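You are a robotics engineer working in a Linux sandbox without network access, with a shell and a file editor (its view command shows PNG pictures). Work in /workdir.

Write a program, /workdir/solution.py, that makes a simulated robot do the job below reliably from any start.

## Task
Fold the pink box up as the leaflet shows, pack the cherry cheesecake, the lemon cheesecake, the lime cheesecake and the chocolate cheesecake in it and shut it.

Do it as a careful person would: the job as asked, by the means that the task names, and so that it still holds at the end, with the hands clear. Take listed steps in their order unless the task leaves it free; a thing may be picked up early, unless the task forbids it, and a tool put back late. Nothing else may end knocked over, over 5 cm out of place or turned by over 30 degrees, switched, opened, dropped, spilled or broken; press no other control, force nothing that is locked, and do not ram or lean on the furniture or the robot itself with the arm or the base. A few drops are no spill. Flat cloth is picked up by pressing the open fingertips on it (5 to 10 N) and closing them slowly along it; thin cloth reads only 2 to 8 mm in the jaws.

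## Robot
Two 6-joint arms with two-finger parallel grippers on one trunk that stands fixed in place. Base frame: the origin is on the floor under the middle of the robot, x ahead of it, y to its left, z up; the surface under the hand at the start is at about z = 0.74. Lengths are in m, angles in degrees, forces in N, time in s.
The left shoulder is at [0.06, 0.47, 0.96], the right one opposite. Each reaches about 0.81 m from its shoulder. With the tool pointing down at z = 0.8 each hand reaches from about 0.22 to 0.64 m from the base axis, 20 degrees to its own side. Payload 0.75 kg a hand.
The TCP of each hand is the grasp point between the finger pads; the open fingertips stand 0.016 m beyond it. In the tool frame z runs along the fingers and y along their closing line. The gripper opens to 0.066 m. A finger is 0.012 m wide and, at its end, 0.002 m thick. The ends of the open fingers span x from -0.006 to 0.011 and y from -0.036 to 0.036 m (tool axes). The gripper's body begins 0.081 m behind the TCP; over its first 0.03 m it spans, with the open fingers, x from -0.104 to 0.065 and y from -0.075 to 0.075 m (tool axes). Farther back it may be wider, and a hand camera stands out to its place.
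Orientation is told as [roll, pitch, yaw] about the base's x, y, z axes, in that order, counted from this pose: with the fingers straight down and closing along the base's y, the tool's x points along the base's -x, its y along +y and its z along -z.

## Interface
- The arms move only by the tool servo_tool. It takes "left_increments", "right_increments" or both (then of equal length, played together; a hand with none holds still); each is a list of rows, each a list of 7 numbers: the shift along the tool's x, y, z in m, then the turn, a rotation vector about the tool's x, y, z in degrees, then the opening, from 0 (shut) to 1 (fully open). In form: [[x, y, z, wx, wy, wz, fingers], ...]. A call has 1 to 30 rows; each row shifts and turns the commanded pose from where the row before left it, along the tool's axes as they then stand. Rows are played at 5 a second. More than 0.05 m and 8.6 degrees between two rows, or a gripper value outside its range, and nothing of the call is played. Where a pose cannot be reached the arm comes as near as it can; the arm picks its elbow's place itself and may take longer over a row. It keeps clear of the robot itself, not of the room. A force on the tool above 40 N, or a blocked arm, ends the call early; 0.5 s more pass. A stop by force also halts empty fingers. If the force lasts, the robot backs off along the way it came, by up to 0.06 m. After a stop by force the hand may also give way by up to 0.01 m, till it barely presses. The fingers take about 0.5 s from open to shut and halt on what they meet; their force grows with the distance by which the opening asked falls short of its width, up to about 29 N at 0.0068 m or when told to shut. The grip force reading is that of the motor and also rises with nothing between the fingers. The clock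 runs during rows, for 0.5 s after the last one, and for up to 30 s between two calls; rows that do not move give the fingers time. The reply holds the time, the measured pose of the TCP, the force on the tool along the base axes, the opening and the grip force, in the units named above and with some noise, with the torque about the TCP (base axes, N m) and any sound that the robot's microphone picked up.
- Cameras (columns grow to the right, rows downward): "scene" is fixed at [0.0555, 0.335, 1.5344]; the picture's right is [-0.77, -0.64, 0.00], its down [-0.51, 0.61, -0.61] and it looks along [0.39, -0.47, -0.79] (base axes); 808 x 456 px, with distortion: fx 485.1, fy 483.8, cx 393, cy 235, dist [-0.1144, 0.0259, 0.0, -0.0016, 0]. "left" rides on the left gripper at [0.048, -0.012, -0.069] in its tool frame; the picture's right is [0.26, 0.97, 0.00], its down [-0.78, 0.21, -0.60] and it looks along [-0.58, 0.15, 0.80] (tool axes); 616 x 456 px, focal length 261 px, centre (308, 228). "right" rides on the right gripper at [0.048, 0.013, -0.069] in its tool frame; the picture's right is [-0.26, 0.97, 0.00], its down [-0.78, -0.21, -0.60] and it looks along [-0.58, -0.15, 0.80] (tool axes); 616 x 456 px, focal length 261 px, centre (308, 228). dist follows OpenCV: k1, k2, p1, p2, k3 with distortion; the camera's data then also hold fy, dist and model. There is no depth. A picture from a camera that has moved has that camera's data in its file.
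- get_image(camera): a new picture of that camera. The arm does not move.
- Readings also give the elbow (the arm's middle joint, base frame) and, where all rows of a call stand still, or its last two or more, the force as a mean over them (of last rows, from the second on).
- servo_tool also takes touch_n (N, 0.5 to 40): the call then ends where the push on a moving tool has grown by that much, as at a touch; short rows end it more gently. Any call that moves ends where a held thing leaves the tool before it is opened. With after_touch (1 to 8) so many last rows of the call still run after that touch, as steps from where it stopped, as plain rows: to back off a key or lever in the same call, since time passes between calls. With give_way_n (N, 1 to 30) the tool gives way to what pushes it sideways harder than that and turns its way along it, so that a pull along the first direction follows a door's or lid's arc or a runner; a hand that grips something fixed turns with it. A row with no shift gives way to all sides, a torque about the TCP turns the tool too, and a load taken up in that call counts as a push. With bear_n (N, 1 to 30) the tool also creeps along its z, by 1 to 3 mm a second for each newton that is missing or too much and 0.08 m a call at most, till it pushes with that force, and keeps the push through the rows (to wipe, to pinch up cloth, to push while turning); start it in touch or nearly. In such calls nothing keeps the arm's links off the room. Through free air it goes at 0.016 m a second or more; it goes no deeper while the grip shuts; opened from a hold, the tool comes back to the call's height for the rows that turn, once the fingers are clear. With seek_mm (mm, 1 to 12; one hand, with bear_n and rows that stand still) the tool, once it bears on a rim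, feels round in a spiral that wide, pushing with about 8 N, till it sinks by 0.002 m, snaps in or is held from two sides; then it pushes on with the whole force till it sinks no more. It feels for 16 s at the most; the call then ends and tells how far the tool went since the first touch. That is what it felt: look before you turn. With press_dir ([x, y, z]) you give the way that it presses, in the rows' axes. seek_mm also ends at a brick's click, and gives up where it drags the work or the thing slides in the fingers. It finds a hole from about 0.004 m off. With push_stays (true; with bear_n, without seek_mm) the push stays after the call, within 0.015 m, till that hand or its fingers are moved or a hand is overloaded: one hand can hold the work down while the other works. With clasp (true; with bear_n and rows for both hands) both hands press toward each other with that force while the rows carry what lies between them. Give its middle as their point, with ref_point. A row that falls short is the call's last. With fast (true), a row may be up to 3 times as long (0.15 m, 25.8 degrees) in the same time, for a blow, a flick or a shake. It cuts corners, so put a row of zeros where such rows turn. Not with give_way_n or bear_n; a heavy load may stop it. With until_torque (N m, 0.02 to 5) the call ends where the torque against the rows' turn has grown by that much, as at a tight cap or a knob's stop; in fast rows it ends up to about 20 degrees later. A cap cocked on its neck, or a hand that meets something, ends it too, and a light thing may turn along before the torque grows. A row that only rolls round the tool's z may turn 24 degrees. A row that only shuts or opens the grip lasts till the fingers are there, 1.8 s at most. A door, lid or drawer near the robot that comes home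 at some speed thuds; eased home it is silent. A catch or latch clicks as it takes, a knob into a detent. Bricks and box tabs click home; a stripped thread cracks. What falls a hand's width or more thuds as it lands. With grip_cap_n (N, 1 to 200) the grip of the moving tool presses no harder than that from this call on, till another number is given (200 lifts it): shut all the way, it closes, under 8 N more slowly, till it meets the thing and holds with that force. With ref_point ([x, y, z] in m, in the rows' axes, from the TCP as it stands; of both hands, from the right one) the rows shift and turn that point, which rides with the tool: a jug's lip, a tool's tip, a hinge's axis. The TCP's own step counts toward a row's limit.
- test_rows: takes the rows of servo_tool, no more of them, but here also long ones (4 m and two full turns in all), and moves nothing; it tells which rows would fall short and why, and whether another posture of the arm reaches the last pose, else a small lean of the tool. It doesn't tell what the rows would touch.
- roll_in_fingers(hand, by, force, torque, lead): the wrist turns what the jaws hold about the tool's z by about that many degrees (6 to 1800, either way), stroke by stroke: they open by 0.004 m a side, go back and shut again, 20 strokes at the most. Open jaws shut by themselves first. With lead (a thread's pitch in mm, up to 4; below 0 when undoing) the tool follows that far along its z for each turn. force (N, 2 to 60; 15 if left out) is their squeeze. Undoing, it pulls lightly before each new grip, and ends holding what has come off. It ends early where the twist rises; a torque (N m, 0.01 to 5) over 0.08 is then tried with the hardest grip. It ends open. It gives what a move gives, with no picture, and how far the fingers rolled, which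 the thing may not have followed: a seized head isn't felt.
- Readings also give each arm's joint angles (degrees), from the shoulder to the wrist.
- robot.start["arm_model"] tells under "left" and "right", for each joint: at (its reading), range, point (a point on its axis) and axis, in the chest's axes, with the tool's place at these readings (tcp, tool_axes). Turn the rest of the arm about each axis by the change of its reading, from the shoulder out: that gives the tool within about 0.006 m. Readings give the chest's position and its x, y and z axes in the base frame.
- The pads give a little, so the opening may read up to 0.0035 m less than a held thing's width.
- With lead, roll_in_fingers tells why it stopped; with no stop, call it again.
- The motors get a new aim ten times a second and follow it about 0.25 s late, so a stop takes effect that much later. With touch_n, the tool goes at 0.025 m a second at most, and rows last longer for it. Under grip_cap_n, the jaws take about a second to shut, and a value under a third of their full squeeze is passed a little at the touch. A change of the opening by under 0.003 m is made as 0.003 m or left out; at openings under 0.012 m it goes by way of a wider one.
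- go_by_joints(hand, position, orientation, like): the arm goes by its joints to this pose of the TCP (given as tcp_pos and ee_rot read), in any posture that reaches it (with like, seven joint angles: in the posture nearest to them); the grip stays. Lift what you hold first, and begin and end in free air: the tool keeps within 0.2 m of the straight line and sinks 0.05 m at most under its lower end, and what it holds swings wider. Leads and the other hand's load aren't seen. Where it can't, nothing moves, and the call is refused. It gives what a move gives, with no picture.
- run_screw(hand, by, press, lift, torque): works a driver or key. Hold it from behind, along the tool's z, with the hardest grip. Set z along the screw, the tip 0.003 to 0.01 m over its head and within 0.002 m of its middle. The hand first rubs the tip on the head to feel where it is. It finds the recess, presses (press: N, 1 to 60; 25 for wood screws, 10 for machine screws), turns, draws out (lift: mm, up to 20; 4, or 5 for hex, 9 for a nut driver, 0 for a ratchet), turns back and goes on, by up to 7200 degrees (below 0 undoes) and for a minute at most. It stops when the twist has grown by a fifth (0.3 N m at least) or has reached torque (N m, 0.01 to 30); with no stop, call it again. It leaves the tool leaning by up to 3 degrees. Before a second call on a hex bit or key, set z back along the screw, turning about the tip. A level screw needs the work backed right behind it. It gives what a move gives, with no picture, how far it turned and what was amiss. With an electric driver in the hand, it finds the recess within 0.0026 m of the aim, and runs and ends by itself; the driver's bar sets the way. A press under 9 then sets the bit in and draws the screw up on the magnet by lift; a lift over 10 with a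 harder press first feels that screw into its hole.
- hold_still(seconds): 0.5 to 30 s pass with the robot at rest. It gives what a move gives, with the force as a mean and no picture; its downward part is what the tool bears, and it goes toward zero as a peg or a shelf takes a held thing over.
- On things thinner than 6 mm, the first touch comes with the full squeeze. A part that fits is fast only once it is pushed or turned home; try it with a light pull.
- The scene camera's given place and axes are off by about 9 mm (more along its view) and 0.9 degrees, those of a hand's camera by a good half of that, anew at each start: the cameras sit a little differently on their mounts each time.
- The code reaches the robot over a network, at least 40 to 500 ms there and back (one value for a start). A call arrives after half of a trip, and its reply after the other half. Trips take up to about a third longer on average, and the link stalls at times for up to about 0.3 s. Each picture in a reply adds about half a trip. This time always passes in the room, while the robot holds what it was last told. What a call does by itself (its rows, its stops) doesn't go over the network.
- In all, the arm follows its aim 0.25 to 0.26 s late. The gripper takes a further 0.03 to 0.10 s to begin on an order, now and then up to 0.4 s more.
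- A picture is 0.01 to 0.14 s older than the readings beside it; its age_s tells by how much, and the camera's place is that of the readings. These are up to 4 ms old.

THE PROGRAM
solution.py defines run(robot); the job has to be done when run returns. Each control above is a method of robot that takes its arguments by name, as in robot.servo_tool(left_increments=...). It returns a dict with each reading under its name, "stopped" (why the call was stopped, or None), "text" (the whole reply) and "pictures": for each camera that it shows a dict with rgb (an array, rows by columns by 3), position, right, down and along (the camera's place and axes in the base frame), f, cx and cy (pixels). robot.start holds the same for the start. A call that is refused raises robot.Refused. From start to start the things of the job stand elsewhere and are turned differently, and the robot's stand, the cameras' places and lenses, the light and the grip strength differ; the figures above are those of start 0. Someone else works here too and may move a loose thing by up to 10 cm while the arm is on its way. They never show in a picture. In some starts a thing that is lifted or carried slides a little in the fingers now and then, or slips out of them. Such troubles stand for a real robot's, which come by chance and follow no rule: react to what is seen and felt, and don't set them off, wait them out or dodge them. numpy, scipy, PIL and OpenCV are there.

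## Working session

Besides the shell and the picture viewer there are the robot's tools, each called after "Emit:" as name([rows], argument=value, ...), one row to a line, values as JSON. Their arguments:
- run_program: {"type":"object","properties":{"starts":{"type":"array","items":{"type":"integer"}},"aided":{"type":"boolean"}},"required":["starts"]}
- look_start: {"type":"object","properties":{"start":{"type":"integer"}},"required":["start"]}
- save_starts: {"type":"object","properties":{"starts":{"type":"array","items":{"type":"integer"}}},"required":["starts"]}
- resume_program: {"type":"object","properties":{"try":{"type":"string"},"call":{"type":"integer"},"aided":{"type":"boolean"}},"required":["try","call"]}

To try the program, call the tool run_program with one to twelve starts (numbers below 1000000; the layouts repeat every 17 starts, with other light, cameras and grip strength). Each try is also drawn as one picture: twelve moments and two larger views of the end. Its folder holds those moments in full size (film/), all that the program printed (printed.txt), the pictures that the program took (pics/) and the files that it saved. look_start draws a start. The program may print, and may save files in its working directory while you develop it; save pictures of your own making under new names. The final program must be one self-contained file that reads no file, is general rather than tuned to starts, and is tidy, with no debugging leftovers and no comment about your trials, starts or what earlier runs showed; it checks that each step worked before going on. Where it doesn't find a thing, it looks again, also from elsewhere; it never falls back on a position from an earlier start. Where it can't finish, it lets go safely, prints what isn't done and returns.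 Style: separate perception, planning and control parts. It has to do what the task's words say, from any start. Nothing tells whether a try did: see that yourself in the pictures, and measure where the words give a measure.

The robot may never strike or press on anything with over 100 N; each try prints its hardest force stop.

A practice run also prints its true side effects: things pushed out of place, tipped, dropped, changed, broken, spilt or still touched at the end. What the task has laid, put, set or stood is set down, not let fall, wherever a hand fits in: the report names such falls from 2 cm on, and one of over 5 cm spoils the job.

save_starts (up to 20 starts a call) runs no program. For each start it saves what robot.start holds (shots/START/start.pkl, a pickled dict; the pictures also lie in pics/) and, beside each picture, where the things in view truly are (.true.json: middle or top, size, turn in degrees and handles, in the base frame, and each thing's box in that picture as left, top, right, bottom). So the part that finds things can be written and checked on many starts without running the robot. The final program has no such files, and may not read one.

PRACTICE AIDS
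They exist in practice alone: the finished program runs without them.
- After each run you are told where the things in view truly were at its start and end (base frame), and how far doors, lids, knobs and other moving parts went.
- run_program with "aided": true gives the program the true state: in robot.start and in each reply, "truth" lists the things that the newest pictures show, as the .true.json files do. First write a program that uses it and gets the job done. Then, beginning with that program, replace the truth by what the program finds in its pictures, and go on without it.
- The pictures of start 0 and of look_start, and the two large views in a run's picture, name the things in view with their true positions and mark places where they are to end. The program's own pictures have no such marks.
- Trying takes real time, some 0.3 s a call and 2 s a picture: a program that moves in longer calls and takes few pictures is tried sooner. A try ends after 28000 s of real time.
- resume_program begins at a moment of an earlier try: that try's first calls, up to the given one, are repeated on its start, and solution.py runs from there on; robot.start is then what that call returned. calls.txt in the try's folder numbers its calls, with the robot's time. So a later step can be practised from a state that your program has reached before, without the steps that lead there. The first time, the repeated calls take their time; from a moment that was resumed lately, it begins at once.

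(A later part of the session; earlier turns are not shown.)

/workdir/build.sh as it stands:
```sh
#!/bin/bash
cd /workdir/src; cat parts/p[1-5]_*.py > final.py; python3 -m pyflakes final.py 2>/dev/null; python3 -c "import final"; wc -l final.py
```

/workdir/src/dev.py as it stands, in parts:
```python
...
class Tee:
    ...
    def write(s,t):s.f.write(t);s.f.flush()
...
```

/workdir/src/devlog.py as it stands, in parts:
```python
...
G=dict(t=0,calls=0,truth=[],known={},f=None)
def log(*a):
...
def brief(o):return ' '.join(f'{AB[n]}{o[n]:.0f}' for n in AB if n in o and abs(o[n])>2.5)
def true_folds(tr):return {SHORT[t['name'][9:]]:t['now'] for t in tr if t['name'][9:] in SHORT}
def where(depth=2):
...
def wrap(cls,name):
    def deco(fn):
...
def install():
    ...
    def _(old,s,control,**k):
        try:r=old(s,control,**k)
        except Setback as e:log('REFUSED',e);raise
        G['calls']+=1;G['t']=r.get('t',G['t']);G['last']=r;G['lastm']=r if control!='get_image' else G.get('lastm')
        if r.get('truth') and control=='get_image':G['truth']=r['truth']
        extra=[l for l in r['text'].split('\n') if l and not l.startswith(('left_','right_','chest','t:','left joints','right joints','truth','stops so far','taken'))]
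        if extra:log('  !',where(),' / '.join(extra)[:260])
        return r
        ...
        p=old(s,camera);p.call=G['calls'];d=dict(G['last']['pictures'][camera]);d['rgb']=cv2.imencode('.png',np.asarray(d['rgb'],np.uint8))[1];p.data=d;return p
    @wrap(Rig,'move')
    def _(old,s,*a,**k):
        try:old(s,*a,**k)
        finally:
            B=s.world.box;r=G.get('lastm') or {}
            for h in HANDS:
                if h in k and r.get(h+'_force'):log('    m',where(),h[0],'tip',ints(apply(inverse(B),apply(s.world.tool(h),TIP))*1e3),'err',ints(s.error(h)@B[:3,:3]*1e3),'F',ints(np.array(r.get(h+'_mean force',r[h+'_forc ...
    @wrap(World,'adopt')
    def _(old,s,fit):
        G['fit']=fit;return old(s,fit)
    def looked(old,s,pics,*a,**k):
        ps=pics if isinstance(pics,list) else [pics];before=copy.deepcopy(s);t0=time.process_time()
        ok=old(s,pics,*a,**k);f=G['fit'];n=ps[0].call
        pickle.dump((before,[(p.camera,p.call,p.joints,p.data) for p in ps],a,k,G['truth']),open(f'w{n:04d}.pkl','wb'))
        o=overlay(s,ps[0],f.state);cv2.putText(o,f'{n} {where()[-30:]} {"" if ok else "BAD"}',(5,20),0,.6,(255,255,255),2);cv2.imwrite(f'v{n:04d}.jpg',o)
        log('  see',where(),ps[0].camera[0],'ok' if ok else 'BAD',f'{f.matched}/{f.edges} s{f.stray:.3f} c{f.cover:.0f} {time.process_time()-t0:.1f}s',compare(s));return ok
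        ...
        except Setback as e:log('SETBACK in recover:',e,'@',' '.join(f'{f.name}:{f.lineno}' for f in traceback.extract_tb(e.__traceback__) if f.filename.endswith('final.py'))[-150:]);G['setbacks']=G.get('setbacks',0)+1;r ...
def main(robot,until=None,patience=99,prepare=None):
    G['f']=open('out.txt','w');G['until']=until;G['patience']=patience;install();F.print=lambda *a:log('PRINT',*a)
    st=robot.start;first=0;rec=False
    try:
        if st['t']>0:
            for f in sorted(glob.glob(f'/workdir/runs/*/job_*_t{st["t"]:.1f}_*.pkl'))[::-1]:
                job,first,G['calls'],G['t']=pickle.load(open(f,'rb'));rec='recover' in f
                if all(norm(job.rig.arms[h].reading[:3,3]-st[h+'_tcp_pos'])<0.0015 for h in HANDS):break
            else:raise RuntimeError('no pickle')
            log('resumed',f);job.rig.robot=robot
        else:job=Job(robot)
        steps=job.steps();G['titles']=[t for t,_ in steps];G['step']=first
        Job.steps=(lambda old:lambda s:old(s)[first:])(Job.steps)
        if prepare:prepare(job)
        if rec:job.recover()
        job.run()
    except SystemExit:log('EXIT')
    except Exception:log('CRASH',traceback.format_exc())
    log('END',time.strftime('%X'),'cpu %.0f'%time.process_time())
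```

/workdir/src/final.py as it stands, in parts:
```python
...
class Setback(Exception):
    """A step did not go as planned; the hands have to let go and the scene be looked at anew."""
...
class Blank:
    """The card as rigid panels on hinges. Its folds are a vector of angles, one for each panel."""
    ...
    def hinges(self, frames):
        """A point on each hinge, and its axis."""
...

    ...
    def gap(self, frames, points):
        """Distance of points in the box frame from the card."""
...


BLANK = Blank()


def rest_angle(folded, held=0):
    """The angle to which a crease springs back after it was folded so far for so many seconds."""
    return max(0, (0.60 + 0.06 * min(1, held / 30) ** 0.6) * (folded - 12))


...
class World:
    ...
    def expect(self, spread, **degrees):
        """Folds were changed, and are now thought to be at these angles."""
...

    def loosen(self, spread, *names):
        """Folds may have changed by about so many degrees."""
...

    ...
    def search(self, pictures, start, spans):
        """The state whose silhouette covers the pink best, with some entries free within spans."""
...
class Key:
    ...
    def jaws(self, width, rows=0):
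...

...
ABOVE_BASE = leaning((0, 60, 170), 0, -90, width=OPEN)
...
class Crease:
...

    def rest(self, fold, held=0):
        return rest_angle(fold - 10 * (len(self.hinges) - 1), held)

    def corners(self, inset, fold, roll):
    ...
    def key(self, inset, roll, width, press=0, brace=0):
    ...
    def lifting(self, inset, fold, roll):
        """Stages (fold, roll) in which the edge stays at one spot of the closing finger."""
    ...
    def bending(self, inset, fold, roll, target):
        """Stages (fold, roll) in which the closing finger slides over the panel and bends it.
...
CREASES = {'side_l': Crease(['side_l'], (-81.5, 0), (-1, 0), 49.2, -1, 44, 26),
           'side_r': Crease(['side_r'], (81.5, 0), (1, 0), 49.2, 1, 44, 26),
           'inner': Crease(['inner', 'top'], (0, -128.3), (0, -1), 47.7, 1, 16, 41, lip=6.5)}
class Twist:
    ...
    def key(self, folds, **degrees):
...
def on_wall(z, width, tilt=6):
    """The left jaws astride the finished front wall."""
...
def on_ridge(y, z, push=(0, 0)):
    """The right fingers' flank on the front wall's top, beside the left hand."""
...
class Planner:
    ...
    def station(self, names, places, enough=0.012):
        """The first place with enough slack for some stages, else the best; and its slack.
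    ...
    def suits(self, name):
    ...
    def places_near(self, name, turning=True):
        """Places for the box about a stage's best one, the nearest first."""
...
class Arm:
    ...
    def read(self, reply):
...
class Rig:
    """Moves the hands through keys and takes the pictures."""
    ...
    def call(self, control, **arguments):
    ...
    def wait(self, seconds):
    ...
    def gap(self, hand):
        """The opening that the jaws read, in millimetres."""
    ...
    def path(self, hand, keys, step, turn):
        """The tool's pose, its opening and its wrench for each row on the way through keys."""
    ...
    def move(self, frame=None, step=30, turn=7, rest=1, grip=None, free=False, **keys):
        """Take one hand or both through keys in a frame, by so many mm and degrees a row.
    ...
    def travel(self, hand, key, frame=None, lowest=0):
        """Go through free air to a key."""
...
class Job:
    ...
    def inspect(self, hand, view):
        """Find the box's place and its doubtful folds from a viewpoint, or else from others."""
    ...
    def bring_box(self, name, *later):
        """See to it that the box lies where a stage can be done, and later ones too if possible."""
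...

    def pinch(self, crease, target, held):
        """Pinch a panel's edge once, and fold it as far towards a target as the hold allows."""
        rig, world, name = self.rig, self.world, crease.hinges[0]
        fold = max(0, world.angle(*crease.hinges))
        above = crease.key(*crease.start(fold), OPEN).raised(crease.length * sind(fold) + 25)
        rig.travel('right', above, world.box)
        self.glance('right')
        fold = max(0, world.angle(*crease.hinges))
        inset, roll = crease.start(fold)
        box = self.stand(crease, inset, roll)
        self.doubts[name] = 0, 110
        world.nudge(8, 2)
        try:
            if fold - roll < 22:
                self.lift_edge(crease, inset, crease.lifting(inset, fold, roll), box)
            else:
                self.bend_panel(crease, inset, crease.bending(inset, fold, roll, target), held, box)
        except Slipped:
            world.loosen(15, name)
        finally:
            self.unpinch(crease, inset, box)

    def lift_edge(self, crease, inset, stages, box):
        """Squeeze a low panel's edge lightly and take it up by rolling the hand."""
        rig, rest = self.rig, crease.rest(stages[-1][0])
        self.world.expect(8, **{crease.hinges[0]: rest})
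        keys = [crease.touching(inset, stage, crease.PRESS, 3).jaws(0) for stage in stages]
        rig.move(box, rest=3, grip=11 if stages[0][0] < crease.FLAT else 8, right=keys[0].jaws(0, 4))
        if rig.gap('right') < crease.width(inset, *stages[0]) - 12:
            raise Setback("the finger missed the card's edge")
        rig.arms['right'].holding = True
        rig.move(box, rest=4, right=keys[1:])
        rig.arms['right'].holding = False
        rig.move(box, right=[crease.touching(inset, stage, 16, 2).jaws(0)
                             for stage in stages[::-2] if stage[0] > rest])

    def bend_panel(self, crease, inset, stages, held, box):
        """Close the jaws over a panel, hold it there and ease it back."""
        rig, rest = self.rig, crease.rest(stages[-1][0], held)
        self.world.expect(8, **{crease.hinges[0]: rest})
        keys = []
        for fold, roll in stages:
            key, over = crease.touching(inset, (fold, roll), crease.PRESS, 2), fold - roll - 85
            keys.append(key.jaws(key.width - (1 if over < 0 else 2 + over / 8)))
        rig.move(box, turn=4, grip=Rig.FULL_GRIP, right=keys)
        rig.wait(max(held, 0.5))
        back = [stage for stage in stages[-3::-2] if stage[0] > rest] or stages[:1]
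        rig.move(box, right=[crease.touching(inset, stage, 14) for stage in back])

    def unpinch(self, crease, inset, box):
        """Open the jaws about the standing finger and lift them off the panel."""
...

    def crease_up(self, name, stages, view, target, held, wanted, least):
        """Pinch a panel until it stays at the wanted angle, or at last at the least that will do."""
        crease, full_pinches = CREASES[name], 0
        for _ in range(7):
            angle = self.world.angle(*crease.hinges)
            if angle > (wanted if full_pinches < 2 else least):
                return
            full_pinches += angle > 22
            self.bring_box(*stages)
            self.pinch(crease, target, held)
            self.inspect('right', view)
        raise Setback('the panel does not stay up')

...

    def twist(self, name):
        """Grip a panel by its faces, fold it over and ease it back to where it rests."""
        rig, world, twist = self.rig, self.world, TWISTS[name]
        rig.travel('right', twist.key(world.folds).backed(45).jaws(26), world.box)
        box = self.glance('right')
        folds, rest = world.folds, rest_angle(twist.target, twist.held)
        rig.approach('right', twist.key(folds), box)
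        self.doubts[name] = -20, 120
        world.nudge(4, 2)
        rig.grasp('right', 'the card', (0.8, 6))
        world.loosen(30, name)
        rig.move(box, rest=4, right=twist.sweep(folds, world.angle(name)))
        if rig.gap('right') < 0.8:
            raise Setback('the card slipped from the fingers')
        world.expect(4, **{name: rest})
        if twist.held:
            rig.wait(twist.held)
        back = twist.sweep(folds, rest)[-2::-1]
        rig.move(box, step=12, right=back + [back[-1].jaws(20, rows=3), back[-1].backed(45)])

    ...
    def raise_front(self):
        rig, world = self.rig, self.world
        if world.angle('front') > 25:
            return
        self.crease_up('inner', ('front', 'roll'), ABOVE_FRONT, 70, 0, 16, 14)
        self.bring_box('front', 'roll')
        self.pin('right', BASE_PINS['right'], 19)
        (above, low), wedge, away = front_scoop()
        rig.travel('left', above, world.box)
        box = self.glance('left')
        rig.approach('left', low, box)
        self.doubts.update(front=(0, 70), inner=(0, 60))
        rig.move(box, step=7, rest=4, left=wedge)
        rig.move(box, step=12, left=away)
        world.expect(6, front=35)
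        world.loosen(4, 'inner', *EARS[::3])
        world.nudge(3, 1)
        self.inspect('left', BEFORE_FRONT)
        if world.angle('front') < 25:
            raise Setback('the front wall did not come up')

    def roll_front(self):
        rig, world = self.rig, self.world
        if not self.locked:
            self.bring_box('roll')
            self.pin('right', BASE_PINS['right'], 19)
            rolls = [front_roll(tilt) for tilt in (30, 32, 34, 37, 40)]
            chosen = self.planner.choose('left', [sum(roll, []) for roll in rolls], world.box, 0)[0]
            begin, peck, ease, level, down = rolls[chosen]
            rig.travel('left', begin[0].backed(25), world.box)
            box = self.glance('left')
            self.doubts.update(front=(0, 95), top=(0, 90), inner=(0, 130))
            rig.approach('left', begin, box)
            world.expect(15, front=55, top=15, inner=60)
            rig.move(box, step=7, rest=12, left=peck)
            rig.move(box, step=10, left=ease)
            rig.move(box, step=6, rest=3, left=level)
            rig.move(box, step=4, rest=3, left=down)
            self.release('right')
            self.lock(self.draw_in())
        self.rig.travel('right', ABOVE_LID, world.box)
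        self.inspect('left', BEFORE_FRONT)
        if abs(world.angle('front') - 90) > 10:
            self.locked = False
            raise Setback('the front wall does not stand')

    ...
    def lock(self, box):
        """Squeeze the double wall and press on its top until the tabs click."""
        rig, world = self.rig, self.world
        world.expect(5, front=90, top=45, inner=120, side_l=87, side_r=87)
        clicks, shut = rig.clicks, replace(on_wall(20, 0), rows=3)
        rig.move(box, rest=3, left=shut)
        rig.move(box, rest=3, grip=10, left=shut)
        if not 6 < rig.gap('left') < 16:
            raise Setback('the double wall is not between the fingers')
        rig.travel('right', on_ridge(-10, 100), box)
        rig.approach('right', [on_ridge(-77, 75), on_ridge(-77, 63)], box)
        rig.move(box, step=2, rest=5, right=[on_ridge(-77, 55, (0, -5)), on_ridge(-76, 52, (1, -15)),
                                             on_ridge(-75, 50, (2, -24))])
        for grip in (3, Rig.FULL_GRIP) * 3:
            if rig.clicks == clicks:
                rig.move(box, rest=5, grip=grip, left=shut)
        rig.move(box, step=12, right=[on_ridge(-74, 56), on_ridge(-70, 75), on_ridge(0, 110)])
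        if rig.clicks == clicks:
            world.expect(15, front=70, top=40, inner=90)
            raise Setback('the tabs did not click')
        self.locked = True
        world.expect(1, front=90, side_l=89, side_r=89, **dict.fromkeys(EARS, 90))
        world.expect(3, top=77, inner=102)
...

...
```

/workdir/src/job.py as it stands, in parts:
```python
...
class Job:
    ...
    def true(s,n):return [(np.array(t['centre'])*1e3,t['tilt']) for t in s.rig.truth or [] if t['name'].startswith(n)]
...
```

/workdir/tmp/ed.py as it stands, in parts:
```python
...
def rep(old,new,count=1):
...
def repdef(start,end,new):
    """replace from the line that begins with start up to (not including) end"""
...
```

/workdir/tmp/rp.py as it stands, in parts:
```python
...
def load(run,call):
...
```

```bash
cd /workdir/tmp; (python3 t3.py "[2]" & python3 t3.py "[5]" & python3 t3.py "[10]"; wait) | sort -n; cd ..; python3 - <<'E'
import json
for s in (2,5,6,10,14,15):
    T={}
    for c in('scene','left','right'):
        d=json.load(open(f'/workdir/shots/{s}/pics/000_{c}.true.json'))
        for t in (d if isinstance(d,list) else d.get('things',d.get('truth'))):T[t['name']]=t
    print(s,{k[:8]:([round(x*1e3) for x in v['centre'][:2]],v['yaw']) for k,v in T.items() if 'cake' in k})
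E
```

```text
2 side_l ok side_r ok ears(350 -216 183|6) front ok roll ok lock(345 -116 183|22) back ok wings(325 -118 192|13) pack(310 -107 183|8) 13s
5 side_l(405 -226 184|15) side_r ok ears ok front(320 -216 183|9) roll ok lock(315 -124 183|23) back ok wings(325 -130 192|14) pack(310 -107 183|8) 15s
10 side_l ok side_r ok ears*(410 -228 183|13) front*(320 -240 197|7) roll(365 -192 183|13) lock(362 -132 183|4) back*(385 -118 199|7) wings(325 -142 192|15) pack(295 -131 190|-6) 32s
2 {'cherry c': ([296, 44], -84.0), 'lemon ch': ([375, 53], -34.0), 'lime che': ([455, 61], 16.0), 'chocolat': ([534, 69], 66.0)}
5 {'cherry c': ([295, 59], -99.0), 'lemon ch': ([374, 46], -49.0), 'lime che': ([453, 34], 1.0), 'chocolat': ([532, 21], 51.0), 'cake boa': ([413, 40], -99.0)}
6 {'cherry c': ([317, 56], -78.0), 'lemon ch': ([395, 73], -28.0), 'lime che': ([473, 90], 22.0), 'chocolat': ([551, 107], 72.0)}
10 {'cherry c': ([517, 116], 114.0), 'lemon ch': ([443, 84], 164.0), 'lime che': ([370, 51], -146.0), 'chocolat': ([297, 19], -96.0)}
14 {'cherry c': ([533, -2], 63.0), 'lemon ch': ([461, 34], 113.0), 'lime che': ([390, 69], 163.0), 'chocolat': ([318, 105], -147.0), 'cake boa': ([425, 52], 63.0)}
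15 {'cherry c': ([296, 58], -85.0), 'lemon ch': ([376, 65], -35.0), 'lime che': ([456, 71], 15.0), 'chocolat': ([536, 77], 65.0), 'cake boa': ([416, 68], -85.0)}
```

```bash
cd /workdir; cat > tmp/e4.py <<'E'
import sys;sys.path.insert(0,'/workdir/tmp')
from ed import *
repdef("    def pinch(self, crease, target, held):","        rig, world, name = self.rig, self.world, crease.hinges[0]",'''    def pinch(self, crease, target):
        """Pinch a panel's edge once; returns how far towards a target the hold let it be folded."""
''')
rep("""        try:
            if fold - roll < 22:
                self.lift_edge(crease, inset, crease.lifting(inset, fold, roll), box)
            else:
                self.bend_panel(crease, inset, crease.bending(inset, fold, roll, target), held, box)
        except Slipped:
            world.loosen(15, name)
        finally:
            self.unpinch(crease, inset, box)
""","""        low = fold - roll < 22
        stages = crease.lifting(inset, fold, roll) if low else crease.bending(inset, fold, roll, target)
        world.expect(8, **{name: crease.rest(stages[-1][0])})
        try:
            (self.lift_edge if low else self.bend_panel)(crease, inset, stages, box)
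        except Slipped:
            world.loosen(15, name)
        finally:
            self.unpinch(crease, inset, box)
        return stages[-1][0]
""")
rep("""        rig, rest = self.rig, crease.rest(stages[-1][0])
        self.world.expect(8, **{crease.hinges[0]: rest})
""","""        rig, rest = self.rig, crease.rest(stages[-1][0])
""")
repdef("    def bend_panel(","        for fold, roll in stages:",'''    def bend_panel(self, crease, inset, stages, box):
        """Close the jaws over a panel and ease it back."""
        rig, rest, keys = self.rig, crease.rest(stages[-1][0]), []
''')
rep("""            keys.append(key.jaws(key.width - (1 if over < 0 else 2 + over / 8)))
        rig.move(box, turn=4, grip=Rig.FULL_GRIP, right=keys)
        rig.wait(max(held, 0.5))
""","""            keys.append(key.jaws(key.width - np.clip(1 + over / 10, 1, 1.5)))
        rig.move(box, turn=4, rest=6, grip=Rig.FULL_GRIP, right=keys)
""")
rep("""    def rest(self, fold, held=0):
        return rest_angle(fold - 10 * (len(self.hinges) - 1), held)
""","""    def rest(self, fold):
        return rest_angle(fold - 10 * (len(self.hinges) - 1), 1)
""")
repdef("    def crease_up(","    def twist(",'''    def crease_up(self, name, stages, view, aim, enough, least):
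        """Pinch a panel until it stays at an angle that is enough, or at last at the least one."""
        crease, reached = CREASES[name], 0
        target = 12 + aim / SET
        for pinches in range(8):
            angle = self.world.angle(*crease.hinges)
            if angle > (enough if pinches < 6 else least):
                return
            if reached == target:
                target += min(8, (aim - angle) / SET)
            self.bring_box(*stages)
            reached = self.pinch(crease, target)
            self.inspect('right', view)
        raise Setback('the panel does not stay up')

    def raise_sides(self):
        """Raise the far side first, unless the box has to be turned for it by the near one."""
        planner, names = self.planner, ['side_l', 'side_r']
        if self.world.angle('side_l') < 5 and not planner.suits('side_l') and planner.station(
                ['side_l'], planner.places_near('side_l', turning=False), 0.002)[1] < 0.002:
            names.reverse()
        for name in names:
            self.crease_up(name, [name], ABOVE_BASE, 88.5, 86, 82)

''')
rep("ABOVE_FRONT, 70, 0, 16, 14)","ABOVE_FRONT, 25, 16, 14)")
rep("""def rest_angle(folded, held=0):""","""SET = 0.6                                    # the share of a fold, past 12 degrees, that stays


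def rest_angle(folded, held=0):""")
rep("(0.60 + 0.06 * min","(SET + 0.06 * min")
rep("BLANK = Blank()\n\n\nSET","BLANK = Blank()\nSET")
rep("""            begin, peck, ease, level, down = rolls[chosen]
""","""            begin, peck, ease, level, down = rolls[chosen]
            rig.clicks = 0
""")
repdef("""        clicks, shut = rig.clicks""","""        self.locked = True
        world.expect(1, front=90""","""        shut, eased = (replace(on_wall(20, width), rows=3) for width in (0, 13))
        rig.move(box, rest=3, left=shut)
        if not 6 < rig.gap('left') < 16:
            raise Setback('the double wall is not between the fingers')
        if not rig.clicks:
            rig.move(box, rest=2, left=eased)
            rig.travel('right', on_ridge(-10, 100), box)
            rig.move(box, step=14, right=[on_ridge(-77, 75), on_ridge(-77, 63)])
            for force in (10, 17, 24, 24):
                if not rig.clicks:
                    rig.move(box, step=2, rest=2, left=eased, right=on_ridge(-76, 53, (1, -force)))
                    rig.move(box, rest=4, left=shut)
            rig.move(box, step=12, right=[on_ridge(-74, 56), on_ridge(-70, 75), on_ridge(0, 110)])
        if not rig.clicks:
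            world.expect(15, front=70, top=40, inner=90)
            raise Setback('the tabs did not click')
""")
E
python3 tmp/e4.py; ./build.sh; python3 - <<'E'
s=open('/workdir/src/devlog.py').read()
s=s.replace("""    @wrap(World,'adopt')""","""            if G.get('probe') and re.search(G['probe'],where()) and not sys.exc_info()[0] and not k.get('free'):
                s.call('get_image',camera='scene');log('      probe',brief(true_folds(G['truth'])))
    @wrap(World,'adopt')""")
s=s.replace("def main(robot,until=None,patience=99,prepare=None):\n","def main(robot,until=None,patience=99,prepare=None,probe=None):\n    G['probe']=probe\n")
s=s.replace("        if extra:log(","        extra=[l for l in extra if l!='taken']\n        if extra:log(")
open('/workdir/src/devlog.py','w').write(s)
E
cat > solution.py <<'E'
import sys;sys.path.insert(0,'/workdir/src')
import devlog
def run(robot):devlog.main(robot,patience=1,probe='bend_panel|roll_front|raise_back$|lock')
E
python3 -m pyflakes src/final.py; python3 -c "import sys;sys.path.insert(0,'src');import devlog"
```

```text
2460 final.py
python3.13: No module named pyflakes
```

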